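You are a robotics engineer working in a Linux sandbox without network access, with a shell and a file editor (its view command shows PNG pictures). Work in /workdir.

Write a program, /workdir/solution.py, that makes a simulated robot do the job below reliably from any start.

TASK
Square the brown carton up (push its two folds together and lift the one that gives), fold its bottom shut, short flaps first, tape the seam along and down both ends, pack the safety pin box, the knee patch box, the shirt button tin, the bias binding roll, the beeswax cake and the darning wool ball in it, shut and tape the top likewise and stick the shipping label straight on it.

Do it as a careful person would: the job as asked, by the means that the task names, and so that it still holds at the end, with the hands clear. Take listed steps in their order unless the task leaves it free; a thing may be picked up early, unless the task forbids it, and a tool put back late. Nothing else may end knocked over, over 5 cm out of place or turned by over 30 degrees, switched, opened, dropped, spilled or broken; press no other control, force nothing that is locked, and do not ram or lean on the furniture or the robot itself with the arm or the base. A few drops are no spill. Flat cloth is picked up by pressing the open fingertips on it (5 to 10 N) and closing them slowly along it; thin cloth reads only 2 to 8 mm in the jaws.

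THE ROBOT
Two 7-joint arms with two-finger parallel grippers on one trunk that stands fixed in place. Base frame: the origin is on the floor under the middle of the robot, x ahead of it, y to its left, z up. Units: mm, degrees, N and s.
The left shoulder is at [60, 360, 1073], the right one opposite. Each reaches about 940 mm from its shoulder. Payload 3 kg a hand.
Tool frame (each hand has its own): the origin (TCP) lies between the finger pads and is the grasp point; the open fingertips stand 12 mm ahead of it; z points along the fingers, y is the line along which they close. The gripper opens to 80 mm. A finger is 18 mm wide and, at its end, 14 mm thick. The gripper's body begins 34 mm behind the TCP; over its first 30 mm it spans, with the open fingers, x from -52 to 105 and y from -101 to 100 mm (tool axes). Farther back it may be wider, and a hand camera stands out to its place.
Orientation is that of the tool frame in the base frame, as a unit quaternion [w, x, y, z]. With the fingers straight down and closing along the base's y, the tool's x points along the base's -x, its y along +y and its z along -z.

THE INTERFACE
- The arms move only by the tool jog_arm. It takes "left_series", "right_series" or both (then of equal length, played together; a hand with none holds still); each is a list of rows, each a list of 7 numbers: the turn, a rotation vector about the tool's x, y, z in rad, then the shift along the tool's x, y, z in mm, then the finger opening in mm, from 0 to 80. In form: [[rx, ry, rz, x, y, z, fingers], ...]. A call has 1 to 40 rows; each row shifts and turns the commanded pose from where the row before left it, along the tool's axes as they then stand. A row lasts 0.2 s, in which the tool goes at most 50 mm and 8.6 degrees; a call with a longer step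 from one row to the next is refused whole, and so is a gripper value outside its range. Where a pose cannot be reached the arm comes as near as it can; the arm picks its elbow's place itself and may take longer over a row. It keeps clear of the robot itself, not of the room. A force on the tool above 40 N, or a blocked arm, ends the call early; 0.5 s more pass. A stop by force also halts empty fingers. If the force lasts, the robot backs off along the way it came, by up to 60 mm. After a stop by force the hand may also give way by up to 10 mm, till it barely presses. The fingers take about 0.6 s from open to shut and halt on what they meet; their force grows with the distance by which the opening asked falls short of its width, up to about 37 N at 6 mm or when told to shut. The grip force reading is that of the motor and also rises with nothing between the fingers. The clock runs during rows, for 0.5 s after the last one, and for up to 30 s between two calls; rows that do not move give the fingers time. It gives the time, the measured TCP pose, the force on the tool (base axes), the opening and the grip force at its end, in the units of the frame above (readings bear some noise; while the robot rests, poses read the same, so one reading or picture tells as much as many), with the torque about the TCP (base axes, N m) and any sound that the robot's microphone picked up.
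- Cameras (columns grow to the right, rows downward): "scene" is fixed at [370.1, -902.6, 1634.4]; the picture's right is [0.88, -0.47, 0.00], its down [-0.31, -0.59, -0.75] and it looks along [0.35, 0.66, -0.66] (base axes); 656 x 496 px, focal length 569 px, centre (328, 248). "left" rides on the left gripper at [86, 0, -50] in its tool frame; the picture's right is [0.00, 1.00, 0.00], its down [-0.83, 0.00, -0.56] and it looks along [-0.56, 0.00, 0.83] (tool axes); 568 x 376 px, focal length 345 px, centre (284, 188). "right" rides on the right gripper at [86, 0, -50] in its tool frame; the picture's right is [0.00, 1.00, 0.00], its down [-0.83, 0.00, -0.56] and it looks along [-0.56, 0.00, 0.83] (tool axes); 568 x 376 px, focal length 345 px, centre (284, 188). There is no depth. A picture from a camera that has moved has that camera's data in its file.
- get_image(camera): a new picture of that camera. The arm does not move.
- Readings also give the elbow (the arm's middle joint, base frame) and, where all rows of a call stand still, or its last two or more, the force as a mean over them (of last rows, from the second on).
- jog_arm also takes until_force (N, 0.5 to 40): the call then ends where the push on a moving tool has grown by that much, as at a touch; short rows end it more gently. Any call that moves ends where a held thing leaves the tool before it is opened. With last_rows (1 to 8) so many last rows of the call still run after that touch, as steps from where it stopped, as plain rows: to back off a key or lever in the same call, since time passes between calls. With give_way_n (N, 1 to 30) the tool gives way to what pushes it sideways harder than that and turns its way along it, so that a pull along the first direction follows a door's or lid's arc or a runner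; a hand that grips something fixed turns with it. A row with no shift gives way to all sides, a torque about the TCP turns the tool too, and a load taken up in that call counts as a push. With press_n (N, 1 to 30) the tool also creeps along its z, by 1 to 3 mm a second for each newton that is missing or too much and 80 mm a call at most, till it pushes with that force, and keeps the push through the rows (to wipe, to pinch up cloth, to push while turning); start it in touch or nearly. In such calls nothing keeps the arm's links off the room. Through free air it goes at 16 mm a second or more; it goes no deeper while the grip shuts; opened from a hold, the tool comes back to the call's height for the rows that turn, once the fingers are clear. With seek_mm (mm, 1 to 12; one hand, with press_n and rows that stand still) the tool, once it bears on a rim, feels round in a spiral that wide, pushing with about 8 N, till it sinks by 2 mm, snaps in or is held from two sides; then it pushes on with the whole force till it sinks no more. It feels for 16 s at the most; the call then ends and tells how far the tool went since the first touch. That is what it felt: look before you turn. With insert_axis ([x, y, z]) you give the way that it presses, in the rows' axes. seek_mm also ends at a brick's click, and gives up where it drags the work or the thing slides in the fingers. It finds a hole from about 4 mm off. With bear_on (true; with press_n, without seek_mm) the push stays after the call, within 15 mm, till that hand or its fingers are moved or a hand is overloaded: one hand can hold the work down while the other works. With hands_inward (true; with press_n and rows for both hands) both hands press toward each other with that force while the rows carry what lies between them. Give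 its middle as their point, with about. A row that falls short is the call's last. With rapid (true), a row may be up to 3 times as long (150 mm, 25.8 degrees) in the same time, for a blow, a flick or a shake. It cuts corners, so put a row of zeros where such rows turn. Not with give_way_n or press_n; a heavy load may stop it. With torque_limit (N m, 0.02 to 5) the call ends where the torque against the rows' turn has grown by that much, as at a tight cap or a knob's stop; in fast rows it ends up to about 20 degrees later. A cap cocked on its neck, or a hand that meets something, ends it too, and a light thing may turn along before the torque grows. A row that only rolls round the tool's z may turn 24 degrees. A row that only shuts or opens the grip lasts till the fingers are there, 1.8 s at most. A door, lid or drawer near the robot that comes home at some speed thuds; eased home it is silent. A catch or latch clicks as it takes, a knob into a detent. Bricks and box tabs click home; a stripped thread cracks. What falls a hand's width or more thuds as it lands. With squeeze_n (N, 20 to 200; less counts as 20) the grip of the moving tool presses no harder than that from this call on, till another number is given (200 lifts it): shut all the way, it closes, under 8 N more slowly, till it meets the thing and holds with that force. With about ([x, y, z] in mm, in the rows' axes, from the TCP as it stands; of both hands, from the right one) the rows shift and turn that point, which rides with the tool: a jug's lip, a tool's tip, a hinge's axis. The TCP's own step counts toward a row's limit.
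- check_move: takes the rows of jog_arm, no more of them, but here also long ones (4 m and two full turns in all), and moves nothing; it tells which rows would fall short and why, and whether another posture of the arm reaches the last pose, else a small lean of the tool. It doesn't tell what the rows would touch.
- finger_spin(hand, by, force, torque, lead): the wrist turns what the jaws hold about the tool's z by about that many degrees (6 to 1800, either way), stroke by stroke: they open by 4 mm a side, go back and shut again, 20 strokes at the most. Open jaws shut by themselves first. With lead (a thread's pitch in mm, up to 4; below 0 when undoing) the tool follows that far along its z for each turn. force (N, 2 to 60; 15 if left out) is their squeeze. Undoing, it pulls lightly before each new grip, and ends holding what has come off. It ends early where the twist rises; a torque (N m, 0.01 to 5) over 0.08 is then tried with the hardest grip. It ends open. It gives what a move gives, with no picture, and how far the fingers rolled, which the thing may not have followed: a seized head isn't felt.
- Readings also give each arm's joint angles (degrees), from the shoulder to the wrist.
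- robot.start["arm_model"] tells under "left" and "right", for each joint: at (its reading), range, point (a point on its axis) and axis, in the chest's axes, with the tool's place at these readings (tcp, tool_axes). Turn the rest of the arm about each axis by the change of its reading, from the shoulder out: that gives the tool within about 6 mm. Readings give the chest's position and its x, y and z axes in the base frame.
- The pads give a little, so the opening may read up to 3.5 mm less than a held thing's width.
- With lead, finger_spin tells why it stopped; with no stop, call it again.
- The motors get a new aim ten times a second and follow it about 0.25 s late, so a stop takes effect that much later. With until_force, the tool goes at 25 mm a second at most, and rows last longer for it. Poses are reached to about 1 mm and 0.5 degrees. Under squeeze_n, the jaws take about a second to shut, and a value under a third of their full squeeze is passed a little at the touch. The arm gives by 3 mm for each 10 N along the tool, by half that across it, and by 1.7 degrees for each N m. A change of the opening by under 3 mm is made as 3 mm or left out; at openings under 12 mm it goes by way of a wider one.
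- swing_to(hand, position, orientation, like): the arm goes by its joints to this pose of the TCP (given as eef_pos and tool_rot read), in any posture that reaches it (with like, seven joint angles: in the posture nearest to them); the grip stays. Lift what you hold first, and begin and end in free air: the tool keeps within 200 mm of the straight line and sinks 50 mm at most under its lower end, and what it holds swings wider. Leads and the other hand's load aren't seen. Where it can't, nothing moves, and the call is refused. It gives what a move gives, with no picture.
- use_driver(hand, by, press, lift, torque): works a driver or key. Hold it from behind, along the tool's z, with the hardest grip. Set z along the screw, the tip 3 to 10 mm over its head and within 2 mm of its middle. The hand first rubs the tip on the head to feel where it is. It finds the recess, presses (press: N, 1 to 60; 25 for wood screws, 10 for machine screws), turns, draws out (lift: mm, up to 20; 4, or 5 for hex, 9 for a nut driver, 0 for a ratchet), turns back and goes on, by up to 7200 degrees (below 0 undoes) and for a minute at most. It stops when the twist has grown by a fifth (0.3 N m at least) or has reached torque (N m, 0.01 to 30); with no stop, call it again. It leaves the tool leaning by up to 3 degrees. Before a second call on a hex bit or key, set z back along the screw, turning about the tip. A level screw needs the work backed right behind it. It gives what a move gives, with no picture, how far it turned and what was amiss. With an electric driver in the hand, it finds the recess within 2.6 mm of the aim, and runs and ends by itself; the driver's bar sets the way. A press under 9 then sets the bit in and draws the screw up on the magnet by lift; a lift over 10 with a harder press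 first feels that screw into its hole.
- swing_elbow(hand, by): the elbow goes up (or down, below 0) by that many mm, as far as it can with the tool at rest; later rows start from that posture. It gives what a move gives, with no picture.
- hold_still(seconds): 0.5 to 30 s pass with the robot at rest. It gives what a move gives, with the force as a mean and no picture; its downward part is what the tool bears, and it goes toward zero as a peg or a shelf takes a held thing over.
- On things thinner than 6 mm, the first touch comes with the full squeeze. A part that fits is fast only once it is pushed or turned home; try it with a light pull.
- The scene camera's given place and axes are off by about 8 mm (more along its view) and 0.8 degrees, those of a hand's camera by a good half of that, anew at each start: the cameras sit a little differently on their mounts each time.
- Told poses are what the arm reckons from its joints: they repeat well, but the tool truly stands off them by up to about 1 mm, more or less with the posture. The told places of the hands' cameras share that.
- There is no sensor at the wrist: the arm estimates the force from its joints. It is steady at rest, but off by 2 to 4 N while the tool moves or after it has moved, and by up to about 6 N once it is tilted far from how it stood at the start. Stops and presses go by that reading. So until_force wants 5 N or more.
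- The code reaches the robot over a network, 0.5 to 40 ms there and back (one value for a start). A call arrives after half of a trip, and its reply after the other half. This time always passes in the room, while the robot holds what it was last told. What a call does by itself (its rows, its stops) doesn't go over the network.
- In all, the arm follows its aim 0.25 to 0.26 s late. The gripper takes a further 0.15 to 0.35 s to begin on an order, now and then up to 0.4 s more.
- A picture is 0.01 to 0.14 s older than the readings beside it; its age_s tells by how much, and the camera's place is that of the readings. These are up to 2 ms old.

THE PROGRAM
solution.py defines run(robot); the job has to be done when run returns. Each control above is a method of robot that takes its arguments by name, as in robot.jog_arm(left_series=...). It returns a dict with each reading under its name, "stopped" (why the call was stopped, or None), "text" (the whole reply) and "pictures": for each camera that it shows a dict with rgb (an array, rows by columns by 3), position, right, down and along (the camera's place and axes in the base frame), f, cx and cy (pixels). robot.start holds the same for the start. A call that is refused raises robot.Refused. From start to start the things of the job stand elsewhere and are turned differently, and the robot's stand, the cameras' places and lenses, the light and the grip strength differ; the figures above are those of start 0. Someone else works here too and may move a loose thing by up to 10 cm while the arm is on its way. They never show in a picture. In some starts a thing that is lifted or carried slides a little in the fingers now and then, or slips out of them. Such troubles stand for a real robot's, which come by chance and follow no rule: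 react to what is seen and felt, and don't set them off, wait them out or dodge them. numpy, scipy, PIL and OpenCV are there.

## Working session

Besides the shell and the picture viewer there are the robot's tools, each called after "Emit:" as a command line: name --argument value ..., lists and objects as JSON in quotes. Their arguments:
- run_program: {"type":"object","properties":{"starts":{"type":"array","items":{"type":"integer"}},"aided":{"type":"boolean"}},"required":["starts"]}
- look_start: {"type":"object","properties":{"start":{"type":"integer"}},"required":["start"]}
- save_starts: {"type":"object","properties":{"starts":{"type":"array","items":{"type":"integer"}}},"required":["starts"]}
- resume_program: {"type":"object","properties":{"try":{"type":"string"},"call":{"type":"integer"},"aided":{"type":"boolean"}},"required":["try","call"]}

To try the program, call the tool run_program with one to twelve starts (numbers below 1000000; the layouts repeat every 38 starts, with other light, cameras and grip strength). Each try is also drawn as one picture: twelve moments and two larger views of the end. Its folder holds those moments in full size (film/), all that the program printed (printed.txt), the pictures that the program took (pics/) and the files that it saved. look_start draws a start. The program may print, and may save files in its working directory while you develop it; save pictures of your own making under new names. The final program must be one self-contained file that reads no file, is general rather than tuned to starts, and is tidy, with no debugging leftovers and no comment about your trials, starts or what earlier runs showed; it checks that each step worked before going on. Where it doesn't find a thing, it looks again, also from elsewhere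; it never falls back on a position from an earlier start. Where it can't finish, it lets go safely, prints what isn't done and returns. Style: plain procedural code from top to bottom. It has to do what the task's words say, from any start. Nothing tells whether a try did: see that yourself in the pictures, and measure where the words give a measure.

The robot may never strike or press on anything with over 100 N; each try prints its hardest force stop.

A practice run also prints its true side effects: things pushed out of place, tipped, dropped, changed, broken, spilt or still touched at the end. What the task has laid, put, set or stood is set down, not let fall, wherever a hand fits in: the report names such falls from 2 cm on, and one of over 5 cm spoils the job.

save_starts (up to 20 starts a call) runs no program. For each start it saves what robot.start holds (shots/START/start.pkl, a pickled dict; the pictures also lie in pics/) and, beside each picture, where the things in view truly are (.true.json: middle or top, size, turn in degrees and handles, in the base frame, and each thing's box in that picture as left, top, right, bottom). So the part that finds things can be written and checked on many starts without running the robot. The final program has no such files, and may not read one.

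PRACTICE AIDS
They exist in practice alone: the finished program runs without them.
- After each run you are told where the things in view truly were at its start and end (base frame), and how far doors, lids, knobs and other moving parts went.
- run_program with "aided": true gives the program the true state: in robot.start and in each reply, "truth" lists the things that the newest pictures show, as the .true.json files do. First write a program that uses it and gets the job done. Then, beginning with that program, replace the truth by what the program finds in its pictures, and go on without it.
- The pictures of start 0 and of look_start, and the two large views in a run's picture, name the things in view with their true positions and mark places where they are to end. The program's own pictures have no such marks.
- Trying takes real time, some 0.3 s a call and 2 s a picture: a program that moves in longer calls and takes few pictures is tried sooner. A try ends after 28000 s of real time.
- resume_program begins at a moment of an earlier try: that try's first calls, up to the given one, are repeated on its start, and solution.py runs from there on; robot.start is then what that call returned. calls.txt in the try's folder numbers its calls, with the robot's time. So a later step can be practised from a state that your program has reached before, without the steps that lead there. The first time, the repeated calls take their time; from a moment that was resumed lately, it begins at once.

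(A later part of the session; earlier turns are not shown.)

```bash
cd /workdir && cat src/a_core.py; ls runs/119_start236
```

```text
"""Squares a flat carton up, shuts and tapes its bottom, packs it, shuts and tapes its top and labels it.

Units are mm, degrees and N. A pose is (position, rotation matrix) in the base frame, a waypoint is a pose
with an optional finger opening, and a place is (x, y, yaw) of a thing on the bench.
"""
import contextlib
import itertools
import math

import cv2
import numpy as np
from scipy import ndimage
from scipy.optimize import least_squares
from scipy.spatial.transform import Rotation

X, Y, Z = np.eye(3)
HANDS = ("left", "right")
SIDE = {"left": 1, "right": -1}
SHOULDER = {hand: np.array([60.0, 360 * SIDE[hand], 1073]) for hand in HANDS}
WRIST, REACH = 207, 780                               # from the TCP back to the wrist, and an easy reach from the shoulder to it

BENCH = 880.0
TRAY_FLOOR = BENCH + 5
LABEL_LEVEL = BENCH + 75
BOTTOM_HINGE, BOTTOM = BENCH + 163.5, BENCH + 168     # short flaps' creases and the shut face, bottom up
TOP_HINGE, TOP = BENCH + 91.5, BENCH + 95             # the same, upright

# Points and directions in the tool frame
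TIP = np.array([0.0, 0.0, 12.0])
TIP_EDGE = np.array([-9.0, 0.0, 12.0])                # the fingertips' edge away from the camera
ROLLER = np.array([-185.5, -31.5, 14.5])              # the held tape gun's roller
HAND_BODY = np.array([(x, y, z) for x, half in ((-18, 101), (18, 101), (-52, 20), (105, 14))
                      for y in (-half, 0, half) for z in (-40, -170)])
CAMERA_AT = np.array([86.0, 0.0, -50.0])
CAMERA_ALONG = np.array([-0.563, 0.0, 0.8265])

ROUND = range(0, 360, 10)
ITEMS = {   # grips: the directions, in the item's axes, along which the fingers may lie, and its width between them
    "safety pin box": dict(height=22, stack=1, grips=[(0, 44), (90, 62), (180, 44), (270, 62)]),
    "knee patch box": dict(height=26, stack=-1, grips=[(0, 48), (90, 66), (180, 48), (270, 66)]),
    "shirt button tin": dict(height=24, stack=1, grips=[(yaw, 50) for yaw in ROUND]),
    "bias binding roll": dict(height=28, stack=-1, grips=[(yaw, 50) for yaw in ROUND]),
    "beeswax cake": dict(height=22, stack=-1, grips=[(yaw, 42) for yaw in range(30, 360, 60)]),
    "darning wool ball": dict(height=32, stack=1, grips=[(yaw, 52) for yaw in ROUND]),
}

CELL = 4                                              # the map of the bench that pictures are laid on
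MAP_X, MAP_Y = np.arange(300, 1040, CELL), np.arange(-800, 720, CELL)

state = {}


class Trouble(Exception):
    """A step did not work."""


class Miss(Trouble):
    """The fingers missed or met a thing; the step can be tried again."""


class Slip(Miss):
    """A thing slipped out of the fingers."""


def need(condition, otherwise, kind=Trouble):
    if not condition:
        raise kind(otherwise)


# ---------------------------------------------------------------- geometry

def sin(degrees):
    return math.sin(math.radians(degrees))


def cos(degrees):
    return math.cos(math.radians(degrees))


def vec(*numbers):
    return np.array(numbers, float)


def unit(v):
    return v / np.linalg.norm(v)


def heading(yaw):
    return vec(cos(yaw), sin(yaw), 0)


def yaw_of(v):
    return math.degrees(math.atan2(v[1], v[0]))


def wrap(angle, period=360):
    return (angle + period / 2) % period - period / 2


def turn(axis, degrees):
    return Rotation.from_rotvec(unit(axis) * math.radians(degrees)).as_matrix()


def spot(place, x, y, z):
    """The point at x, y in a place's own axes, at height z."""
    return vec(place[0], place[1], z) + heading(place[2]) * x + heading(place[2] + 90) * y


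def sides(place):
    """A place's x and y axes. A carton's x runs across it, away from the robot, and its y along it, to the left."""
    return heading(place[2]), heading(place[2] + 90)


def axes(z, x):
    """The tool's orientation with these z and x axes."""
    return np.column_stack([x, np.cross(z, x), z])


def lean(toward, degrees, camera=-1):
    """Fingers down and leaning toward a level direction, the camera on that side (1) or on the other (-1)."""
    return axes(toward * sin(degrees) - Z * cos(degrees), camera * (toward * cos(degrees) + Z * sin(degrees)))


def put(local, point, R, *opening):
    """The waypoint that puts a point of the tool frame at a point of the room."""
    return (point - R @ np.asarray(local, float), R, *opening)


def shifted(waypoint, by):
    return (waypoint[0] + by, *waypoint[1:])


def at_height(waypoint, z):
    return shifted(waypoint, Z * (z - waypoint[0][2]))


def within_reach(hand, waypoint):
    """The waypoint, drawn toward the shoulder if the arm would have to stretch for it."""
    arm = waypoint[0] - waypoint[1][:, 2] * WRIST - SHOULDER[hand]
    return shifted(waypoint, -unit(arm) * max(0, np.linalg.norm(arm) - REACH))


# ---------------------------------------------------------------- moving the arms

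def begin(robot):
    state.clear()
    state.update(robot=robot, reading=robot.start, chest=np.array(robot.start["chest position"], float))
    state["model"] = {hand: {key: np.array(value, float) for key, value in robot.start["arm_model"][hand].items()}
                      for hand in HANDS}
    state["aim"] = {hand: pose(hand) for hand in HANDS}
    state["opening"] = {hand: 80.0 for hand in HANDS}
    state["mount"] = {hand: np.zeros(6) for hand in HANDS}
    state["level"] = {stack: BENCH + 3.5 for stack in (1, -1)}
    state.update(edge=0, flaps=np.zeros(4), sounds="", shear=0, taped=None, unpacked=list(ITEMS))


def pose(hand):
    w, x, y, z = state["reading"][hand + "_tool_rot"]
    return np.array(state["reading"][hand + "_eef_pos"], float), Rotation.from_quat([x, y, z, w]).as_matrix()


def aim(hand):
    return state["aim"][hand]


def force(hand):
    return np.array(state["reading"][hand + "_ft_force"], float)


def gap(hand):
    return state["reading"][hand + "_finger_gap"]


def joints(hand):
    return np.array(state["reading"][hand + "_joint angles"], float)


def heard():
    """What the microphone has picked up since the last time of asking."""
    sounds, state["sounds"] = state["sounds"], ""
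    return sounds


def row_steps(ways, mm, deg, starts):
    """Cuts the hands' ways into rows of at most mm and deg, keeping the hands in step from waypoint to waypoint."""
    steps = {hand: [(*starts[hand][:2], state["opening"][hand])] for hand in ways}
    for i in range(max(map(len, ways.values()))):
        legs, count = {}, 1
        for hand, way in ways.items():
            p, R, opening = steps[hand][-1]
            goal = way[min(i, len(way) - 1)]
            spin = Rotation.from_matrix(R.T @ goal[1]).as_rotvec()
            legs[hand] = p, R, goal[0] - p, spin, goal[2] if len(goal) > 2 else opening
            count = max(count, math.ceil(np.linalg.norm(goal[0] - p) / mm), math.ceil(np.degrees(np.linalg.norm(spin)) / deg))
        for hand, (p, R, shift, spin, opening) in legs.items():
            steps[hand] += [(p + shift * k / count, R @ Rotation.from_rotvec(spin * k / count).as_matrix(), opening)
                            for k in range(1, count + 1)]
    return steps


def took(reading):
    """Keeps the reading after a move. Returns False where until_force ended the move early."""
    state["reading"], stopped = reading, reading["stopped"]
    state["sounds"] += "".join(line for line in reading["text"].splitlines() if line.startswith("heard"))
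    if stopped:
        state["aim"] = {hand: pose(hand) for hand in HANDS}
        if "left the tool" in stopped:
            state["opening"].update({hand: max(gap(hand), 30) for hand in HANDS if hand + " hand" in stopped})
            raise Slip("a thing slipped out of the fingers")
        need("as was asked" in stopped, "a hand met something", Miss)
    return not stopped


def move(left=None, right=None, mm=35.0, deg=7.0, **options):
    """Moves the hands through lists of waypoints. Returns False where until_force ended the move early."""
    steps = row_steps({hand: way for hand, way in zip(HANDS, (left, right)) if way}, mm, deg, state["aim"])
    for first in range(1, len(next(iter(steps.values()))), 40):
        series = {}
        for hand, way in steps.items():
            part = [aim(hand)] + way[first:first + 40]
            series[hand + "_series"] = [
                [float(v) for v in (*Rotation.from_matrix(a[1].T @ b[1]).as_rotvec(), *(a[1].T @ (b[0] - a[0])), b[2])]
                for a, b in zip(part, part[1:])]
            state["aim"][hand], state["opening"][hand] = part[-1][:2], part[-1][2]
        if not took(state["robot"].jog_arm(**series, **options)):
            return False
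        for hand in steps:
            if hand + " hand out of reach" in state["reading"]["text"]:
                shortfall, state["aim"][hand] = np.linalg.norm(aim(hand)[0] - pose(hand)[0]), pose(hand)
                need(shortfall < 12, "a pose was out of reach", Miss)
    return True


def fingers(hand, opening, **options):
    move(**{hand: [(*aim(hand), opening)] * (4 if opening else 1)}, **options)


def arm_shape(hand, angles, goal):
    """How far the tool is from a pose at these joint angles, how each joint changes that, and the elbow's inward swing."""
    model = state["model"][hand]
    turns = Rotation.from_rotvec(model["axis"] * np.radians(angles - model["at"])[:, None]).as_matrix()
    R, shift, points, spindles = np.eye(3), state["chest"], [], []
    for joint_turn, point, axis in zip(turns, model["point"], model["axis"]):
        points.append(R @ point + shift)
        spindles.append(R @ axis)
        R = R @ joint_turn
        shift = points[-1] - R @ point
    tcp, points, spindles = R @ model["tcp"] + shift, np.array(points), np.array(spindles)
    miss = np.r_[tcp - goal[0], 200 * Rotation.from_matrix(R @ model["tool_axes"].T @ goal[1].T).as_rotvec()]
    slope = np.radians(np.hstack([np.cross(spindles, tcp - points), 200 * spindles]).T)
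    reach, upper_arm = unit(points[5] - points[1]), points[3] - points[1]
    up = unit(Z - reach * reach[2])
    return miss, slope, math.degrees(math.atan2(SIDE[hand] * upper_arm @ np.cross(reach, up), upper_arm @ up))


def postures(hand, goal, elbow):
    """Sets of joint angles that reach a pose with the elbow near that swing."""
    low, high = state["model"][hand]["range"].T

    def misses(angles):
        miss, _, swung = arm_shape(hand, angles, goal)
        return np.r_[miss, wrap(swung - elbow) / 20, (angles - (low + high) / 2) / 500]

    bearing = yaw_of(goal[0] - 200 * goal[1][:, 2] - SHOULDER[hand]) * -SIDE[hand]
    found = []
    for twist, roll in itertools.product((-100, 0, 100), (-130, 40)):
        seed = np.clip(vec(bearing, 15, 0, 95, twist, 70, roll), low + 9, high - 9)
        fit = least_squares(misses, seed, bounds=(low + 8, high - 8), ftol=1e-4, max_nfev=40)
        mirrored = np.r_[wrap(fit.x[0] + 180), -fit.x[1], wrap(fit.x[2] + 180), fit.x[3:]]
        for angles in (fit.x, mirrored):
            if np.linalg.norm(fit.fun[:6]) < 2 and all(np.abs(angles - other).max() > 5 for other in found):
                found.append(angles)
    return found


def comfort(hand, angles, way, elbow):
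    """How well a posture suits a way: joints that stay clear of their stops and keep up, an elbow that ends near its swing."""
    low, high = state["model"][hand]["range"].T
    room, lag, travel = 25, 0, np.abs(angles - joints(hand))[:3].max()
    for goal in row_steps({hand: way}, 25, 6, {hand: way[0]})[hand]:
        for _ in range(2):
            miss, slope, swung = arm_shape(hand, angles, goal)
            angles = angles - slope.T @ np.linalg.solve(slope @ slope.T + 0.02 * np.eye(6), miss)
        room, lag = min(room, *(angles - low), *(high - angles)), max(lag, np.linalg.norm(miss))
    return min(room, 30 - 3 * lag) + 3 * min(room - 8, 0) - abs(wrap(swung - elbow)) / 4 - travel / 30


def swing_like(hand, goal, angles):
    """Takes a hand to a pose by its joints, in the posture nearest to these angles. Returns whether it could."""
    x, y, z, w = Rotation.from_matrix(goal[1]).as_quat()
    try:
        reading = state["robot"].swing_to(hand=hand, position=goal[0].tolist(), orientation=[w, x, y, z], like=list(angles))
    except state["robot"].Refused:
        return False
    state["aim"][hand] = goal[:2]
    return took(reading)


def swing_straight(hand, goal, then=(), elbow=0, allowed=lambda angles: True):
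    """Swings a hand to a pose, in a posture that suits the way it then has to go. Returns whether it could."""
    choices = []
    for change in (0, 25, -25, 50, -50):
        choices += [(comfort(hand, angles, [goal, *then], elbow), list(angles))
                    for angles in filter(allowed, postures(hand, goal, elbow + change))]
        if choices and max(choices)[0] > 12:
            break
    need(choices, "no posture reaches a pose")
    return any(swing_like(hand, goal, angles) for _, angles in sorted(choices, reverse=True)[:4])


def swing(hand, goal, *how):
    """Swings a hand through free air to a pose, if need be by way of a pose higher up and nearer to the shoulder."""
    if swing_straight(hand, goal, *how):
        return
    higher = at_height(((aim(hand)[0] + goal[0] + SHOULDER[hand] + X * 450) / 3, lean(X, 0)), 1230)
    if not swing_straight(hand, higher):
        move(**{hand: [within_reach(hand, waypoint) for waypoint in (at_height(aim(hand), 1230), (higher[0], aim(hand)[1]))]})
    need(swing_straight(hand, goal, *how) or swing_straight(hand, higher) and swing_straight(hand, goal, *how),
         "the arm found no way to a pose")


def park(hand):
    swing(hand, (vec(420, 430 * SIDE[hand], 1230), lean(X, 0)))


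def back_off(hand):
    """Sets down what the fingers hold, opens them, draws them back as far as the arm can and lifts the hand."""
    if state["opening"][hand] == 0 and gap(hand) > 1.5:
        with contextlib.suppress(Miss):
            move(**{hand: [at_height(aim(hand), BENCH + 15)]}, mm=5, until_force=6)
    fingers(hand, min(max(gap(hand) + 12, 30), 80))
    if aim(hand)[0][2] < 1150:
        with contextlib.suppress(Miss):
            move(**{hand: [shifted(aim(hand), -aim(hand)[1][:, 2] * 60)]}, mm=20)
        move(**{hand: [at_height(shifted(aim(hand), unit(SHOULDER[hand] - aim(hand)[0]) * 50), 1160)]}, mm=20)


def face(hand, target, distance, R):
    """Turns a hand's camera on a point from that far off, or from as near to there as the arm reaches."""
    swing(hand, within_reach(hand, put(CAMERA_AT + CAMERA_ALONG * distance, target, R)))

calls.txt
film
film.png
pics
printed.txt
solution.py
```

```bash
cd /workdir && sed -n 1,396p src/d_job.py
```

```text
# ---------------------------------------------------------------- squaring the carton up

def clearance(points, place, low, high):
    """How far the nearest of the points lies outside a rectangle given in a place's axes."""
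    local = (points - place[:2]) @ np.array(sides(place))[:, :2].T
    return np.maximum(low - local, local - high).max(axis=1).min()


def outline(parts, place):
    """Points all round the footprints of a thing's parts."""
    hulls = [cv2.convexHull(part[:, :2].astype(np.float32))[:, 0] for part in placed(parts, place)]
    return np.vstack([np.linspace(hull, np.roll(hull, 1, axis=0), 120 // len(hull)).reshape(-1, 2) for hull in hulls])


def obstacles():
    """The outlines of the tape gun and of the tray."""
    return outline([GUN_ROLL, GUN_ROLLER, GUN_HANDLE], state["tape gun"]), outline(THINGS["tray"][1], state["tray"])


def stretch(hand, point, easy):
    """By how much a point lies farther from a shoulder than is easy, seen from above."""
    return max(0, np.linalg.norm(point[:2] - SHOULDER[hand][:2]) - easy)


def working_place():
    """Where the carton stands between the tray and the tape gun while it is worked on."""
    gun, tray = obstacles()
    best_y = max(gun[:, 1].max() + 255, -10)
    places = [vec(x, y, np.interp(y, (-110, 50), (-4, 10))) for x in max(state["edge"] + 82, 600) + np.arange(0, 50, 10)
              for y in best_y - np.arange(0, 200, 5)]
    free = [place for place in places
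            if clearance(tray, place, vec(-80, -115), vec(80, 115)) > 16 - stretch("left", place, 730) / 4]
    need(free, "there is no room to work on the carton")
    return max(free, key=lambda place: place[1] - place[0])


def flap_room(points, box):
    """How far the points stay from the upright carton's splayed flaps, seen from above."""
    return min(clearance(points, box, -half, half) for half in (vec(155, 112), vec(78, 172)))


def packing_place(work):
    """Where the carton stands, turned across the left arm and well away from the items, while it is packed."""
    gun, tray = obstacles()
    items = np.array([state[name][:2] for name in ITEMS])

    def merit(place):
        room = min(clearance(things, place, -half, half) for things, half in ((gun, vec(145, 115)), (tray, vec(105, 115))))
        awkward = place[0] / 4 - place[1] / 10 + 3 * stretch("left", place, 725)
        return 10 * min(room, 12) + min(flap_room(items, place), 115) - awkward

    xs, ys = max(state["edge"] + 50, 600) + np.arange(0, 70, 10), work[1] - np.arange(0, 200, 5)
    return max((vec(x, y, 55) for x in xs for y in ys), key=merit)


def roomy_way(flat):
    """The places through which to slide the flat carton so that a hand fits in beside each fold; none if it lies well."""
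    gun, tray = obstacles()
    things, nearest = np.vstack([gun, tray]), max(state["edge"] + 100, 560)

    def free(place):
        return clearance(things, place, vec(-121, -185), vec(121, 185))

    def merit(place):
        room = min(free(place), clearance(gun, place, vec(-105, -223), vec(105, 0)),
                   clearance(tray, place, vec(-36, 0), vec(36, 218)))
        far = sum(stretch(hand, spot(place, 0, 185 * SIDE[hand], 0), 740) for hand in HANDS)
        near = max(0, nearest - place[0], 295 - stretch("right", spot(place, -330, 0, 0), 0))
        awkward = far + near / 3 + max(0, place[2] - 10, -place[2] - 15) / 1.5
        return min(room, 14) + 2 * min(room, 4) - awkward - np.abs(place - flat) @ (0.03, 0.03, 0.1)

    goals = [vec(x, y, yaw) for x in np.arange(nearest, 760, 15) for y in range(-260, 120, 5) for yaw in range(-30, 31, 5)]
    least, enough = min(free(flat) - 1, 10), merit(flat) + 5
    for goal in itertools.takewhile(lambda place: merit(place) > enough, sorted(goals, key=merit, reverse=True)):
        for pivot in (goal[:2], flat[:2], (goal[:2] + flat[:2]) / 2):
            way = [flat, vec(*pivot, flat[2]), vec(*pivot, goal[2]), goal]
            lagging = [way[2], vec(*goal[:2], (flat[2] + goal[2]) / 2)]        # the carton turns less than the hand
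            if all(free(place) > least for leg in (*zip(way, way[1:]), lagging) for place in np.linspace(*leg, 10)):
                return way
    return []


def drag(hand, way):
    """Presses the fingertips on top of a thing and moves it along a way of poses that just touch it."""
    def off(waypoint, mm):
        return shifted(waypoint, -waypoint[1][:, 2] * mm)

    swing(hand, off(way[0], 170), way)
    move(**{hand: [off(way[0], 30)]})
    if move(**{hand: [off(way[0], 6)]}, mm=5, until_force=8):
        move(**{hand: [off(way[0], -4)]}, mm=5)
        move(**{hand: [off(waypoint, -4) for waypoint in way[1:]]}, mm=12, deg=5)
    move(**{hand: [off(aim(hand), 19), off(aim(hand), 174)]}, mm=25)


def roomier(place, room):
    """The nearest place within 40 mm at which the fingers have room round a thing, else the roomiest one."""
    places = [place + heading(yaw) * mm for mm in range(10, 41, 5) for yaw in range(0, 360, 15)]
    return max(places, key=lambda other: min(room(other), 6) - np.linalg.norm(other - place) / 10)


def make_room(flat):
    for _ in range(5):
        way = roomy_way(flat)
        if way:
            middle = (way[0][2] + way[-1][2]) / 2
            drag("right", [put(TIP, spot(place, 0, 0, BENCH + 7), lean(heading(place[2] - middle), 0), 80) for place in way])
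            flat = find_flat(way[-1])
        if not way or np.abs(flat - way[-1]).max() < 5:
            break
    return flat


def at_fixed_fold(flat, inward, height, degrees=8):
    return put(TIP_EDGE, spot(flat, 0, 185 - inward, BENCH + height), lean(-sides(flat)[1], degrees), 40)


def at_giving_fold(flat, inward, height):
    return put(TIP_EDGE, spot(flat, 0, inward - 185, BENCH + height), lean(sides(flat)[1], -6), 40)


def push_folds(flat):
    """Pushes the folds together, lifts the one that gives until the walls stand square, and eases off."""
    def opened(angle, squeeze=0):
        slide = np.interp(angle, (30, 75), (0, 120))
        return (at_fixed_fold(flat, slide, np.interp(angle, (30, 45), (2.8, 9)), np.interp(angle, (45, 80), (8, 28))),
                at_giving_fold(flat, 148 - 150 * cos(angle) - slide + squeeze, 150 * sin(angle) - 7))

    move([at_fixed_fold(flat, -12, 40)], [at_giving_fold(flat, -12, 40)])
    move([at_fixed_fold(flat, -10, 2.8)], [at_giving_fold(flat, -10, 1)], mm=12)
    move([at_fixed_fold(flat, 2.5, 2.8)], [at_giving_fold(flat, 2.5, 1), at_giving_fold(flat, 2.5, 10.5)], mm=3)
    for inward in np.arange(11, 26, 1.5):
        move([at_fixed_fold(flat, inward, 2.8)], [at_giving_fold(flat, inward, 10.5)], mm=2)
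        if (force("left") - force("right")) @ sides(flat)[1] / 2 > 27:
            break
    move(*zip(opened(10, 8), opened(15, 4), opened(20, 1)), mm=4)
    move(*zip(*[opened(angle) for angle in (*range(25, 90, 5), *range(90, 39, -5))]), mm=10)
    move([opened(40)[0]], [opened(40, -25)[1]], mm=4)
    move([at_fixed_fold(flat, -15, 50), at_fixed_fold(flat, -15, 200)],
         [at_giving_fold(flat, -30, 130), at_giving_fold(flat, -30, 220)])


def square_up():
    """Opens the flat carton into a lying sleeve."""
    for _ in range(4):
        flat = make_room(state["box"])
        swing("right", at_giving_fold(flat, -15, 170))
        swing("left", at_fixed_fold(flat, -15, 170))
        state["box"], *_, share = fit_carton(flat, "flat", [photo(hand) for hand in HANDS])
        if share > 0.7 and np.abs(state["box"] - flat).max() < 8:
            push_folds(state["box"])
            if find_carton("lying", [photo(hand) for hand in HANDS]) and state["shear"] > 24:
                return
        park("left")
        state["box"] = find_flat(flat)
    raise Trouble("the carton did not open")


def flap_grip(place, tilt):
    """The right hand's orientation for a long flap that points at the robot, dipped by tilt."""
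    across, along = sides(place)
    return axes(across * cos(tilt) - Z * sin(tilt), -along)


def pinch(hand, what):
    fingers(hand, 0, squeeze_n=200)
    need(1.5 < gap(hand) < 7, f"the fingers did not get {what}", Miss)


def stand_on_end():
    """Takes the lying sleeve by its upper bottom flap and stands it at the working place, bottom up."""
    if state["again"]:
        look_at_carton("lying")
    flat, shear, box = state["box"], state["shear"], state["work"]
    across = sides(flat)[0]
    flap = spot(flat, -109, 75 - 75 * cos(shear), BENCH + 5 + 150 * sin(shear))
    end = spot(box, 154 * sin(shear) - 66, -75 * cos(shear), BENCH + 231)
    park("left")
    way = [(flap - across * 45 + Z * 20, flap_grip(flat, 32), 60), (flap + Z * 3, flap_grip(flat, 32)),
           (flap + Z * 60 + across * 10, flap_grip(flat, 45)), (flap + Z * 150 + across * 50, flap_grip(flat, 70)),
           (end + Z * 70, flap_grip(box, 95)), (end + Z * 20, flap_grip(box, 95))]
    swing("right", (flap - across * 50 + Z * 150, flap_grip(flat, 50)), way, -50 * state["again"])
    move(right=way[:1])
    move(right=way[1:2], mm=10)
    pinch("right", "the bottom flap")
    move(right=way[2:], mm=15, deg=4)
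    move(right=[(end, flap_grip(box, 95))], mm=5)
    fingers("right", 30)
    move(right=[(end + Z * 100, flap_grip(box, 90))])
    state["box"] = box


def on_near_flap(box, z, height=0.0):
    """The left hand's pose for pinching the long flap on the robot's side."""
    return spot(box, -77, 15, z + 64 + height), lean(-sides(box)[1], state["slant"] * 1.4)


def take_near_flap(box, hinge):
    swing("left", on_near_flap(box, hinge, 100))
    move(left=[(*on_near_flap(box, hinge, 40), 44 if hinge == BOTTOM_HINGE else 64)])
    move(left=[on_near_flap(box, hinge)], mm=12)
    pinch("left", "the long flap")


def push_square(box, shear):
    """Swings the standing sleeve's right wall round to a right angle while the left hand holds the near wall."""
    across, along = sides(box)

    def at_wall(angle, off, height=55, degrees=0):
        wall = across * sin(angle) - along * cos(angle)
        outside = np.cross(wall, Z)
        return put(TIP, spot(box, -75, -110, BOTTOM_HINGE + height) + wall * 75 + outside * off, lean(-outside, degrees), 60)

    swing("right", at_wall(shear, 45, 150))
    move(right=[at_wall(shear, 45), at_wall(shear, 25)])
    move(right=[at_wall(angle, 12) for angle in np.linspace(shear + 4, 90, 10)] + [at_wall(90, 10, 52, 30)], mm=8)


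# ---------------------------------------------------------------- folding flaps

def on_flap(hinge, inward, angle, radius, R, opening, finger=TIP, card=3.5):
    """Fingertips against the outside of a flap that leans inward by an angle."""
    outside = Z * sin(angle) - inward * cos(angle)
    touch = hinge + (inward * sin(angle) + Z * cos(angle)) * radius + outside * (card + 9 * abs(R[:, 0] @ outside))
    return put(finger, touch, R, opening)


def behind_flap(hinge, inward, angle, radius, opening):
    """Leaning fingers outside a flap; one that is bent far out rests its edge on them."""
    if angle >= -35:
        return on_flap(hinge, inward, angle, radius, lean(inward, 35), opening)
    edge = hinge + (inward * sin(angle) + Z * cos(angle)) * 75 + (Z * sin(angle) - inward * cos(angle)) * 3.5
    return put((-9, 0, radius - 63), edge, lean(inward, 35), opening)


def astride_flap(hinge, inward, angle, radius, R):
    """Open fingers on both sides of a flap, the outer one pushing it inward with its pad."""
    finger = TIP - R.T @ inward * 40
    if angle >= 0:
        return on_flap(hinge, inward, angle, radius, R, 80, finger)
    return put(finger - vec(0, 0, 15), hinge + inward * (75 * sin(angle) - 3.5) + Z * 75 * cos(angle), R, 80)


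def bear_down(hand, newtons):
    """Lowers a hand until it presses with that force."""
    for _ in range(14):
        missing = newtons - force(hand)[2]
        if missing < 1.5:
            return
        move(**{hand: [shifted(aim(hand), -Z * min(missing / 3.5, 4))]})
    raise Trouble("the hand found nothing to hold down")


def pressing_seam(box, z, opening):
    """The left hand with a fingertip on each long flap."""
    return put(TIP, spot(box, 0, 70, z), lean(-sides(box)[1], 20), opening)


def hold_seam(box, top):
    """Presses the long flaps down with the left hand until they lie flat."""
    def bulge():
        return pose("left")[0][2] - pressing_seam(box, top + 4, 36)[0][2]

    move(left=[pressing_seam(box, top + 14, 40), pressing_seam(box, top, 36)], mm=4)
    for newtons in (14, 18, 22):
        bear_down("left", newtons)
        if bulge() < 3:
            break
    need(bulge() < 8, "the long flaps do not lie flat")


def fold_shut(box, hinge, splay):
    """Folds the short flaps and then the long ones. The left hand begins on the near flap and ends holding the seam down."""
    across, along = sides(box)
    pushed = box - across * (12 if hinge == BOTTOM_HINGE else 7)        # folding the far flap draws the carton nearer

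    def at(a, b, h):
        return spot(box, b, a, hinge + h)

    def on_right_flap(a, h):
        return put(TIP, at(a, 0, h), lean(along, 47), 60)

    def on_near_end(angle, back=0):
        fold = turn(along, angle)
        return at(0, -75.25, 4) + fold @ (Z * 56 - along * (97 + back) - across * 1.75), fold @ lean(along, 70)

    def on_far_flap(angle, a=0):
        return astride_flap(at(a, 75.25, 4), -across, angle, 60, lean(-along, 24 + state["slant"]))

    move(right=[behind_flap(at(-110, 0, 0), along, angle, 55, 60) for angle in range(-splay, 6, 5)]
         + [on_right_flap(-95, 48), on_right_flap(-91, 30), on_right_flap(-88, 9)], mm=6)
    fingers("left", 30)
    R = turn(across, -state["slant"]) @ lean(-across, 5 - state["slant"] / 2)
    way = [astride_flap(at(110, 42, 0), -along, angle, 60 + max(0, angle) / 10, R)
           for angle in (-splay - 10, *range(-splay, 91, 5))]
    move(left=[at_height(aim("left"), hinge + 115), at_height(way[0], hinge + 115), way[0]])
    move(left=way[1:], mm=6)

    move(right=[on_right_flap(-100, 20), on_right_flap(-150, 40)], mm=10)
    move(right=[(*on_near_end(-8, 45), 50), on_near_end(-8)], mm=15)
    pinch("right", "the near long flap")
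    move(right=[on_near_end(angle) for angle in range(-5, 61, 5)], mm=8, deg=5)
    move(left=[(at(50, 30, 105), turn(across, -15) @ aim("left")[1])], mm=15)
    move(left=[at_height(on_far_flap(-20), hinge + 108), on_far_flap(-20)])
    move(left=[*map(on_far_flap, range(-10, 61, 10)), on_far_flap(60, 70), pressing_seam(pushed, hinge + 41, 52)], mm=7)
    fingers("right", 14)
    move(right=[on_near_end(60, 50), (at(-300, -50, 170), lean(along, 20), 80)], mm=20)
    hold_seam(pushed, hinge + 4)


def splay_flaps(box, outward, reach, hinge, degrees):
    """Bends a pair of opposite flaps far outward, so that they stay out of the way."""
    def inside(hand, angle):
        out = outward * SIDE[hand]
        R = lean(-out, np.interp(angle, (60, 120), (20, 0)))
        return on_flap(spot(box, 0, 0, hinge) + out * reach, out, angle, 58, R, 40, card=0)

    for hand in ("right", "left"):
        swing(hand, at_height(inside(hand, -10), 1130), [inside(hand, -10), inside(hand, degrees)], -15)
    move(*[[at_height(inside(hand, -10), 1075), inside(hand, -10)] for hand in HANDS], mm=18)
    angles = [*range(0, degrees, 10), *range(degrees, degrees // 2 - 11, -10)]
    move(*[[inside(hand, angle) for angle in angles] for hand in HANDS], mm=8, deg=4)
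    move(*[[at_height(aim(hand), 1110)] for hand in HANDS])


def raise_long_flaps(box):
    """Bends the splayed long flaps back until they stand nearly upright."""
    def outside(hand, angle, off=0):
        out = sides(box)[0] * SIDE[hand]
        return shifted(behind_flap(spot(box, 0, 0, TOP_HINGE + 4) + out * 75.25, -out, angle, 60, 40), out * off)

    for hand in ("right", "left"):
        swing(hand, at_height(outside(hand, -80, 20), 1060))
    move(*[[outside(hand, -80, 20)] for hand in HANDS], mm=20)
    move(*[[outside(hand, angle) for angle in (*range(-80, 20, 10), *range(20, -31, -10))] for hand in HANDS], mm=9)
    move(*[[at_height(aim(hand), 1110)] for hand in HANDS])


# ---------------------------------------------------------------- turning the carton

def drag_round(box, goal, lift):
    """Turns the upright carton on the bench by its near long flap, which the left hand then still holds."""
    park("right")
    take_near_flap(box, TOP_HINGE)
    try:
        move(left=[on_near_flap(place, TOP_HINGE, lift) for place in np.linspace(box, goal, 9)] + [on_near_flap(goal, TOP_HINGE)],
             mm=10, deg=4)
    finally:
        p, R = aim("left")
        yaw = yaw_of(R[:, 0]) - 90
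        state["box"] = vec(*spot((*p[:2], yaw), 77, -15, 0)[:2], wrap(yaw))


def tip_over(box, goal):
    """Clamps the taped carton between both hands and lays it on its side, the open end toward the robot."""
    def on_end(hand, place, roll, off, b, z):
        out = sides(place)[1] * SIDE[hand]
        return put(TIP, spot(place, b, 0, z) + out * (113.5 + off), turn(sides(place)[1], roll) @ axes(-out, -Z), 30)

    def both(*stages, **options):
        move(*[[on_end(hand, *stage) for stage in stages] for hand in HANDS], **options)

    for hand in ("right", "left"):
        ahead = [on_end(hand, box, 125, 0, -48, 1016), on_end(hand, goal, 215, 0, 69, 1007)]
        swing(hand, on_end(hand, box, 125, 40, -48, 1150), ahead, -10)
    both((box, 125, 40, -48, 1100), (box, 125, 20, -48, 1016))
    both((box, 125, -7, -48, 1016), mm=3)
    both((box, 125, -7, -48, 1066), mm=10)
    both(*[(box + (goal - box) * k, 125 + 90 * k, -7, 117 * k - 48, 1066) for k in np.linspace(0, 1, 10)[1:]], deg=5)
    both((goal, 215, -7, 69, 1007), mm=8)
    both((goal, 215, 20, 69, 1007), mm=5)
    both((goal, 215, 40, 69, 1150))
    state["box"] = vec(*spot(goal, 54, 0, 0)[:2], goal[2])


def set_upright(side, box):
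    """Takes the carton that lies on its side by the upper long flap and stands it at the working place."""
    across = sides(side)[0]
    flap, end = spot(side, -100, 0, BENCH + 155.5), spot(box, 77, 0, BENCH + 149)
    park("left")
    way = [(flap - across * 60, flap_grip(side, 0), 50), (flap, flap_grip(side, 0)),
           (flap + Z * 40 + across * 20, flap_grip(side, 10)), (flap + Z * 70 + across * 70, flap_grip(side, 45)),
           (end + Z * 32, flap_grip(box, 93))]
    swing("right", (flap - across * 70 + Z * 110, flap_grip(side, 35)), way)
    move(right=way[:1])
    move(right=way[1:2], mm=12)
    pinch("right", "the top flap")
    move(right=way[2:], mm=15, deg=4)
    move(right=[(end, flap_grip(box, 90))], mm=5)
    fingers("right", 30)
    move(right=[(end + Z * 45, flap_grip(box, 90)), (end + Z * 100 - across * 60, flap_grip(box, 90))])
    state["box"] = box
```

```bash
cd /workdir && sed -n 543,900p src/d_job.py; ls runs/119_start236/film; cat src/dev_run.py src/dev_log.py mk.sh b.sh
```

```text
def lay_gun_flat(middle, lie, goal):
    """Takes a gun that stands on an edge by its roll, and sets it down leaning so far that it settles on its plate."""
    up = np.sign(lie[2, 1])
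    held, leaning = vec(-17, 36 * up, 0), turn(Z, goal[2]) @ turn(X, 46 * up)
    in_hand = lie.T @ grip_fallen_gun(middle + lie @ held, lie @ axes(-Y * up, -X), (0, 22), 80, 52, 200)
    way = [(spot(goal, 37, 25 - 60 * up, BENCH + height) + leaning @ held, leaning @ in_hand) for height in (280, 110, 45)]
    move(right=[within_reach("right", at_height(aim("right"), 1200))], mm=20)
    swing("right", way[0], way)
    move(right=way[1:2], mm=20)
    move(right=way[2:], mm=5, until_force=6)
    fingers("right", 80)
    back = shifted(aim("right"), -aim("right")[1][:, 2] * 60)
    move(right=[back], mm=6)
    move(right=[at_height(back, 1130)])


def right_gun(middle, lie, carton):
    """Looks closely at a gun that has not fallen hub up, and lays it so where it belongs."""
    views = []
    for R in (lean(X, 34, 1), lean(Y, 10), lean(X, 0)):
        face("right", middle, 380, R)
        views.append(photo("right"))
    score, middle, lie = fit_gun(views, carton, middle, 90, lie)
    lay_down = turn_gun_over if abs(lie[2, 1]) < 0.7 else lay_gun_flat
    try:
        need(score > GUN_SEEN, "the tape gun was not seen again")
        lay_down(middle, lie, np.minimum(state["gun's home"], (700, 0, 90)))
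    except Trouble as trouble:
        print(f"Once more: {trouble}.")
        back_off("right")


def find_dropped_gun(near, carton, tries=4):
    """Looks for the gun round the place where it fell, and leaves it lying ready to be taken. Returns its place, or None."""
    for y in np.minimum(near[1] - vec(80, 230, -70), -280):
        views = [look_down("right", x, y) for x in (760, 560)]
        gun = find_in("tape gun", views, near, 320)
        if gun is not None:
            return vec(*gun[:2], wrap(gun[2] - 55) + 55)
        score, middle, lie = fit_gun(views, carton, near, 350)
        if score > GUN_SEEN and tries:
            right_gun(middle, lie, carton)
            return find_dropped_gun(aim("right")[0], carton, tries - 1)
    return None


def clear_of_seam(box, top):
    """Takes the empty right hand away, and first the left one where it reaches over the right arm."""
    right, left = aim("right")[0], aim("left")[0]
    if left[1] < 300 and not (left[2] < top + 25 and left[1] > right[1]):
        move(left=crossing(box, top)[-2::-1], mm=45)
    move(right=[(*at_height(aim("right"), max(right[2], top + 150)), 50)])
    park("right")


def back_on_seam(box, top):
    """Holds the seam shut with the left hand while it is not yet taped."""
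    if state["taped"] != top:
        if aim("left")[0][2] > top + 25:
            swing("left", pressing_seam(box, top + 150, 36))
            move(left=[pressing_seam(box, top + 30, 40)], mm=20)
        hold_seam(box, top)


def tape_seam(form, top):
    """Tapes the seam, and does it again with a fresh grip where the tape did not take or the gun slipped out."""
    for _ in range(6):
        box = look_at_carton(form, ["right"])
        try:
            take_gun()
            if state["taped"] != top:
                run_tape(box, top)
            put_gun_back()
            if state["taped"] == top:
                return
            print("Once more: the tape did not take all the way.")
            back_on_seam(box, top)
        except Slip:
            print("Once more: the tape gun slipped out of the fingers.")
            near = aim("right")[0]
            clear_of_seam(box, top)
            back_on_seam(box, top)
            state["tape gun"] = find_dropped_gun(near, *placed([block((-95, 95), (-128, 128), (0, top + 5 - BENCH))], box))
            if state["tape gun"] is None:
                need(state["taped"] == TOP, "the tape gun was not found where it fell")
                state.pop("gun's home")
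                return print("The tape gun could not be put back.")
        except Miss as miss:
            raise Trouble(f"{miss} with the tape gun") from None
    raise Trouble("the tape does not take")


# ---------------------------------------------------------------- packing

def neighbours(name):
    """Points round the other items in the tray."""
    return np.vstack([outline(THINGS[other][1], state[other]) for other in state["unpacked"] if other != name] + [[0, 0]])


def finger_room(others, place, offset, width):
    """How far the other items stay from the open fingers round an item."""
    span = vec(14, width / 2 + 26)
    return clearance(others, place + (0, 0, offset), -span, span)


def item_grip(name):
    """The direction, in the item's axes, and the lean with which the left hand takes an item, and its width that way."""
    place, others, grips = state[name], neighbours(name), []
    for offset, width in ITEMS[name]["grips"]:
        crowding = max(0, 3 - finger_room(others, place, offset, width))
        for degrees in (23, 26, 29, 32, 35):
            wrist = spot(place, 0, 0, TRAY_FLOOR + 20) - lean(heading(place[2] + offset), degrees)[:, 2] * WRIST
            excess = max(0, np.linalg.norm(wrist - SHOULDER["left"]) - REACH)
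            twist = wrap(place[2] + offset - yaw_of(wrist - SHOULDER["left"]))
            awkward = abs(twist) / 9 + 2 * max(0, 30 - abs(twist + 32))
            tcp, R, _ = on_item(name, (offset, degrees, width), 0)
            hitting = max(0, 12 - flap_room((tcp + HAND_BODY @ R.T)[:, :2], state["box"]))
            grips.append((excess + degrees + width / 2 + awkward + 6 * (crowding + hitting), offset, degrees, width))
    for _, *grip in sorted(grips):
        if all(postures("left", on_item(name, grip, height), 0) for height in (0, 190)):
            return grip
    raise Trouble(f"the {name} is out of reach")


def held_at(name):
    return min(ITEMS[name]["height"] - 1, 23)


def on_item(name, grip, height):
    offset, degrees, width = grip
    toward = heading(state[name][2] + offset)
    point = spot(state[name], 0, 0, TRAY_FLOOR + held_at(name) + height) - toward * max(0, height - 50) * 0.5
    waypoint = point, lean(toward, degrees, 1), min(width + 20, 80)
    return within_reach("left", waypoint) if height > 50 else waypoint


def draw_clear(name, grip):
    """Draws an item away from a neighbour that is in the fingers' way. Returns whether there was one."""
    (offset, degrees, width), start, others = grip, state[name], neighbours(name)

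    def room(place):
        body = outline(THINGS[name][1], place)
        apart = np.linalg.norm(body[::4, None] - others, axis=2).min()
        inside = -max(clearance(point[None], state["tray"], vec(-146, -96), vec(146, 96)) for point in body[::10])
        return min(finger_room(others, place, offset, width), apart) + 3 * min(inside, 0)

    if finger_room(others, start, offset, width) > -3:
        return False
    state[name], R = roomier(start, room), lean(heading(start[2] + offset), degrees, 1)
    drag("left", [put(TIP_EDGE, spot(place, 0, 0, TRAY_FLOOR + ITEMS[name]["height"]), R, 14) for place in (start, state[name])])
    return True


def take_item(name):
    """Goes down over an item, looks whether it is still there, and grips it. Returns the grip."""
    for tries in range(8):
        grip = item_grip(name)
        swing("left", on_item(name, grip, 190), [on_item(name, grip, 0)])
        if has_moved(name, "left") or draw_clear(name, grip):
            continue
        move(left=[on_item(name, grip, 50), on_item(name, grip, 30)])
        move(left=[on_item(name, grip, 0)], mm=5, until_force=8)
        if aim("left")[0][2] < on_item(name, grip, 6)[0][2] and (tries > 3 or still_there(name, "left")):
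            fingers("left", 0, squeeze_n=20)
            if 0.55 < gap("left") / grip[2] < 1.2:
                return grip
            fingers("left", on_item(name, grip, 0)[2])
        move(left=[shifted(aim("left"), Z * 50), at_height(shifted(aim("left"), -X * 60), 1090)])
    raise Trouble(f"the fingers did not get the {name}")


def set_in_carton(name, grip):
    """Carries an item over and sets it down on one of two stacks, one on each side of the carton's middle line."""
    box, side = state["box"], ITEMS[name]["stack"]
    across, along = sides(box)
    rest = state["level"][side] + held_at(name)

    def in_carton(z):
        return spot(box, 35 * side, 0, z) + along * max(0, z - 1065), lean(across * side, grip[1], 1)

    move(left=[on_item(name, grip, 50)[:2], on_item(name, grip, 200)[:2]], mm=35)
    swing("left", in_carton(1120), [in_carton(1065), in_carton(900)])
    move(left=[in_carton(1065), in_carton(rest + 16)], mm=30)
    move(left=[in_carton(rest - 1)], mm=5, until_force=6)
    need(gap("left") > grip[2] / 2, f"the {name} was lost on the way", Miss)
    fingers("left", min(grip[2] + 10, 80))
    move(left=[in_carton(1065), in_carton(1120)], mm=25)


def fell_in(name):
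    """Looks for an item that slipped out. Returns whether it lies in the carton."""
    near = aim("left")[0]
    back_off("left")
    state[name] = search(name, "left", near, 300)
    return clearance(state[name][None, :2], state["box"], vec(-70, -105), vec(70, 105)) < 0


def pack_items():
    if state["again"]:
        look_at_carton("open")
    park("right")
    while state["unpacked"]:
        name = state["unpacked"][0]
        try:
            set_in_carton(name, take_item(name))
        except Miss:
            if not fell_in(name):
                raise
        state["level"][ITEMS[name]["stack"]] += ITEMS[name]["height"]
        state["unpacked"].remove(name)


# ---------------------------------------------------------------- labelling

def label_grip(toward, tilt):
    """The pads dip by tilt along the label, and the fingers come in at a slant from its right."""
    return axes(toward * cos(tilt) - Z * sin(tilt), np.cross(Z, toward)) @ turn(Y, 35)


def take_label():
    """Pinches the label's overhanging end and peels it off the feeder."""
    face("right", spot(state["label"], 0, 0, LABEL_LEVEL), 260, lean(heading(state["label"][2]), 20, 1))
    has_moved("label", "right")
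    label = state["label"]

    def at_end(inward, height, tilt=38):
        return spot(label, inward - 57, 0, LABEL_LEVEL + height), label_grip(heading(label[2]), tilt)

    swing("right", at_end(-30, 130, 50), [at_end(-25, 10), at_end(-4, 52, 30)])
    move(right=[(*at_end(-25, 10), 28)], mm=20)
    move(right=[at_end(-5, 5), at_end(11, 5), at_end(12, 20.5)], mm=6)
    fingers("right", 0, squeeze_n=200)
    move(right=[at_end(12, 26), at_end(-4, 52, 30)], mm=6)
    need(0.2 < gap("right") < 3, "the fingers did not get the label", Miss)
    move(right=[at_end(0, 200, 45)], mm=30)


def holding_label(place, x, height, tilt):
    return spot(place, x, 0, TOP + height), label_grip(heading(place[2]), tilt)


def lay_label(goal):
    """Lays the held label on the top, anew until the left hand's camera sees it straight. Returns where the hand aimed."""
    aimed, laying = goal.copy(), ((-12, 85, 35), (-25, 58, 45), (-37, 33, 58))
    swing("right", holding_label(goal, -60, 160, 35), [holding_label(goal, *stage) for stage in laying])
    move(right=[holding_label(goal, -20, 120, 35)], mm=20)
    swing("left", on_label(goal, 125, 160))
    for _ in range(4):
        move(right=[holding_label(aimed, *stage) for stage in laying], mm=6)
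        seen, share = fit_shape(lambda x: placed(HELD_LABEL, x), "pale", goal, (10, 10, 8), [photo("left")])
        need(share > 0.4, "the label does not lie on the carton")
        if np.all(np.abs(seen - goal) < (8, 8, 2.5)):
            return aimed
        move(right=[holding_label(aimed, *stage) for stage in laying[::-1]], mm=6)
        aimed += goal - seen
    raise Trouble("the label does not lie straight")


def on_label(place, x, height, degrees=32):
    """The left hand with the lower edge of its fingertips over a point of the label."""
    return put(TIP + X * 9, spot(place, x, 0, TOP + height), lean(-heading(place[2]), degrees), 30)


def stick_label(box):
    """Lays the label along the top, holds its far end with the left hand, lets go and presses it on."""
    goal = box + (0, 0, 90)
    aimed = lay_label(goal)
    move(left=[on_label(goal, 70, 55), on_label(goal, 45, 8)])
    move(left=[on_label(goal, 45, -8)], mm=3)
    fingers("right", 16)
    move(right=[holding_label(aimed, -72, 33, 58)], mm=4)
    move(right=[holding_label(goal, -130, 60, 58), shifted(holding_label(goal, -250, 170, 58), -sides(box)[0] * 80)], mm=20)
    dabs = [on_label(goal, x, height, 12) for x in (45, 22, 0, -22, -45) for height in (8, -8, 8)]
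    move(left=[on_label(goal, 45, 8), *dabs], mm=5)
    move(left=[on_label(goal, 0, 60, 12), on_label(goal, 100, 200, 12)])


# ---------------------------------------------------------------- the job

def find_things():
    state["box"] = survey()
    state["work"] = working_place()
    state["slant"] = min(stretch("left", state["work"], 730) / 3, 10)     # the left hand leans to reach over a far carton


def fold_bottom():
    box = look_at_carton("sleeve")
    park("right")
    take_near_flap(box, BOTTOM_HINGE)
    push_square(box, state["shear"])
    fold_shut(box, BOTTOM_HINGE, 5)
    state["shear"] = 90


def tape_bottom():
    tape_seam("bottom up", BOTTOM)


def lay_on_side():
    tip_over(look_at_carton("bottom up"), state["work"])


def stand_upright():
    set_upright(look_at_carton("on its side"), vec(max(state["edge"] + 55, 600), *state["work"][1:]))


def splay_short_flaps():
    box = look_at_carton("open")
    splay_flaps(box, sides(box)[1], 110, TOP_HINGE, 100)
    state["flaps"][1::2] = -45


def turn_for_packing():
    drag_round(look_at_carton("open"), packing_place(state["work"]), 8)
    fingers("left", 30)
    move(left=[at_height(aim("left"), 1130)])


def splay_long_flaps():
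    box = look_at_carton("open")
    splay_flaps(box, sides(box)[0], 75.25, TOP_HINGE + 4, 150)
    state["flaps"][::2] = -70
    look_at_carton("open")
    need(state["flaps"][::2].max() < -55, "the long flaps did not stay open", Miss)


def raise_flaps():
    raise_long_flaps(look_at_carton("open"))
    state["flaps"][::2] = -10


def fold_top():
    drag_round(look_at_carton("open"), state["work"], 1)
    box = look_at_carton("open", ["right"])
    start = shifted(behind_flap(spot(box, 0, -110, TOP_HINGE), sides(box)[1], -60, 55, 60), -sides(box)[1] * 20)
    swing("right", at_height(start, 1130))
    move(right=[start])
    fold_shut(box, TOP_HINGE, 55)


def tape_top():
    tape_seam("shut", TOP)


def label_top():
    box = look_at_carton("shut")
    park("left")
    fingers("right", 0, squeeze_n=200)
    if not (state["again"] and 0.2 < gap("right") < 3):          # a label that was not stuck on may still cling to the finger
        take_label()
    stick_label(box)
    patch = block(range(-30, 31, 5), range(-48, 49, 6), [TOP - BENCH])
    need(shows(views_of_carton(HANDS, 50), "pale", *placed([patch], box)) > 0.6, "the label is not on the carton", Miss)
    for hand in HANDS:
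        park(hand)

00_0s.png
01_29s.png
02_66s.png
03_94s.png
04_121s.png
05_177s.png
06_227s.png
07_329s.png
08_413s.png
09_515s.png
10_713s.png
11_768s.png
def run(robot):
    import base64, time
    robot = Spy(robot); first = 0
    if RESUME:
        first, saved, DEV["n"], DEV["truth"] = pickle.loads(base64.b64decode(RESUME))
        state.update(saved, robot=robot, reading=robot.start); state["aim"] = saved["aim"]; state.setdefault("slant", 0)
    else: begin(robot)
    try:
        for i, (what, step) in enumerate(STEPS):
            if i < first or i > LAST: continue
            pickle.dump((i, {k: v for k, v in state.items() if k not in ("robot", "reading")}, DEV["n"], DEV["truth"]), open(f"step{i}.pkl", "wb"))
            log(f"==== {i} {what} call {DEV['n']} cpu {time.process_time():.0f}", np.round(state.get("box", 0), 1)); do(step)
        print("ALL DONE")
    except (Trouble, robot.Refused) as t:
        import traceback; log("TROUBLE", t, [f"{f.name}:{f.lineno}" for f in traceback.extract_tb(t.__traceback__)][1:-1]); print("TROUBLE in", what, t)
        for c in ("scene", "left", "right"): robot.get_image(camera=c)
    pickle.dump(DEV["truth"], open("truth.pkl", "wb"))
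_fit_carton = fit_carton
def fit_carton(place, form, views, calibrate=False):
    import sys
    out = _fit_carton(place, form, views, calibrate)
    if "dx" not in sys._getframe(1).f_locals: log("   fit", form, np.round(place, 1), "->", np.round(out[0], 1), f"shear {out[1]:.1f} share {out[3]:.2f}", np.round(out[2]))
    return out
_find_in = find_in
def find_in(name, views, near, within):
    out = _find_in(name, views, near, within); t = DEV["truth"].get({"tray": "order tray", "tape gun": "teal tape gun", "label": "shipping label"}.get(name, name))
    log("   find", name, None if out is None else np.round(out, 1), "true", t and (t["centre"], t["yaw"])); return out
_back_off = back_off
def back_off(hand):
    log("   BACK OFF", hand); return _back_off(hand)

# ======== dev only
import pickle, os
def log(*a):
    with open("log.txt", "a") as f: print(*a, file=f)
DEV = {"n": 0, "views": [], "truth": {}, "marks": {}}
def _truth(r):
    t = r.get("truth") or []
    if isinstance(t, dict): t = t.get("things", t)
    return {x["name"]: x for x in t}
def _carton(T):
    c = T.get("brown carton"); s = f" C{[round(v) for v in c['centre']]}/{c['yaw']:.0f}/{c['tilt']} " if c else " "
    for n, t in sorted(T.items()):
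        if "now" in t and "carton" in n and 3 < abs(t["now"]) and abs(t["now"] - 90) > 3: s += "".join(w[0] for w in n.split()[2:]).upper().replace("F", "F") + ("k" if "back" in n else "") + f"={t['now']:.0f} "
    s = "" if s == DEV.get("said") else DEV.update(said=s) or s
    return s + "".join(DEV.pop("moved", []))
class Spy:
    def __init__(self, robot): self.r = robot; self.start = robot.start; self.Refused = robot.Refused; DEV["truth"].update(_truth(robot.start))
    def __getattr__(self, name):
        def call(**kw):
            import sys
            f = sys._getframe(1); who = []
            while f:
                if f.f_code.co_name not in ("move", "swing", "swing_straight", "swing_like", "<genexpr>", "fingers", "photo", "<lambda>", "<listcomp>"): who.append(f"{f.f_code.co_name}:{f.f_lineno}")
                f = f.f_back
            try: r = getattr(self.r, name)(**kw)
            except self.Refused as err:
                log(f"[{DEV['n']}] {who[0]} {name} REFUSED {str(err)[:300]}"); raise
            DEV["n"] += 1; T = _truth(r)
            for n_, t_ in T.items():
                o_ = DEV["truth"].get(n_)
                if o_ and not any(w in n_ for w in ("carton", "repair", "pattern", "spool", "button ") if n_ != "shirt button tin") and "centre" in t_ and np.linalg.norm(np.subtract(o_["centre"], t_["centre"])) > 2.5 and not (t_["centre"][2] > 975 and o_["centre"][2] > 935):
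                    DEV.setdefault("moved", []).append(f" <{n_.split()[-2]} {[round(v) for v in t_['centre']]}/{t_.get('yaw', 0):.0f}/{t_.get('tilt')}>")
            DEV["truth"].update(T); DEV["last"] = T
            if name == "get_image":
                pic = dict(r["pictures"][kw["camera"]]); pic["png"] = cv2.imencode(".png", np.asarray(pic.pop("rgb"))[..., ::-1])[1].tobytes()
                rd = {k: v for k, v in r.items() if k not in ("pictures", "truth")}
                os.makedirs("views", exist_ok=True)
                pickle.dump(dict(pic=pic, hand=kw["camera"], truth=T, known=dict(DEV["truth"]), reading=rd, who=who[:4], n=DEV["n"]), open(f"views/{DEV['n']:03d}.pkl", "wb"))
                log(f"[{DEV['n']}] {who[0]} photo {kw['camera']}" + _carton(T)); return r
            if name == "check_move": return r
            s = f"[{DEV['n']}] {who[0]} {name[:3]} t={r['time_s']:.0f}"
            for h in HANDS:
                p = r[h + "_eef_pos"]; F = r[h + "_ft_force"]
                if h + "_series" in kw or kw.get("hand") == h or np.linalg.norm(F) > 5.5:
                    s += f" |{h[0]} {p[0]:.0f},{p[1]:.0f},{p[2]:.1f} F={F[0]:.1f},{F[1]:.1f},{F[2]:.1f} g={r[h + '_finger_gap']}"
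            for h in HANDS:
                q = np.array(r[h + "_joint angles"]); lo, hi = state["model"][h]["range"].T; sl = np.minimum(q - lo, hi - q)
                if sl.min() < 9 and h + "_series" in kw: s += f" TIGHT {h[0]} j{sl.argmin() + 1}={q[sl.argmin()]:.0f}"
            if name == "swing_to": s += " q=" + ",".join(f"{v:.0f}" for v in r[kw["hand"] + "_joint angles"])
            for l in r["text"].split("\n"):
                k = l.split(":")[0]
                if not (k.startswith(("left_", "right_", "chest", "time_s", "stops so far")) or "joints allow" in k): s += " <" + l[:200].split("; the commanded pose")[0] + ">"
            log(s + (_carton(T) if T else "")); return r
        return call
_fit_gun = fit_gun
def fit_gun(*a):
    sc, p, R = _fit_gun(*a); t = DEV["truth"].get("teal tape gun")
    log(f"   gun {sc:.0f}", (p + R @ (vec(0, 0, 29) - GUN_MIDDLE)).round(), round(yaw_of(R[:, 0])), R[2].round(2), "true", t and (t["centre"], t["yaw"], t.get("tilt"))); return sc, p, R
#!/bin/bash
# usage: mk.sh [LAST] [RUNDIR STEP]
cd /workdir
python3 - "$@" <<'P'
import sys, base64, pickle
a = sys.argv[1:]; last = int(a[0]) if a else 99; res = None
if len(a) > 1:
    raw = open(f"runs/{a[1]}/step{a[2]}.pkl", "rb").read(); res = base64.b64encode(raw).decode(); print("resume", a[1], "call", pickle.loads(raw)[2])
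open("src/dev_cfg.py", "w").write(f"\nLAST = {last}\nRESUME = {res!r}\n")
P
./b.sh a_core.py b_vision.py c_find.py d_job.py dev_log.py dev_cfg.py dev_run.py
#!/bin/bash
cd /workdir/src; cat "$@" > /workdir/solution.py; python3 -m py_compile /workdir/solution.py && echo built
```

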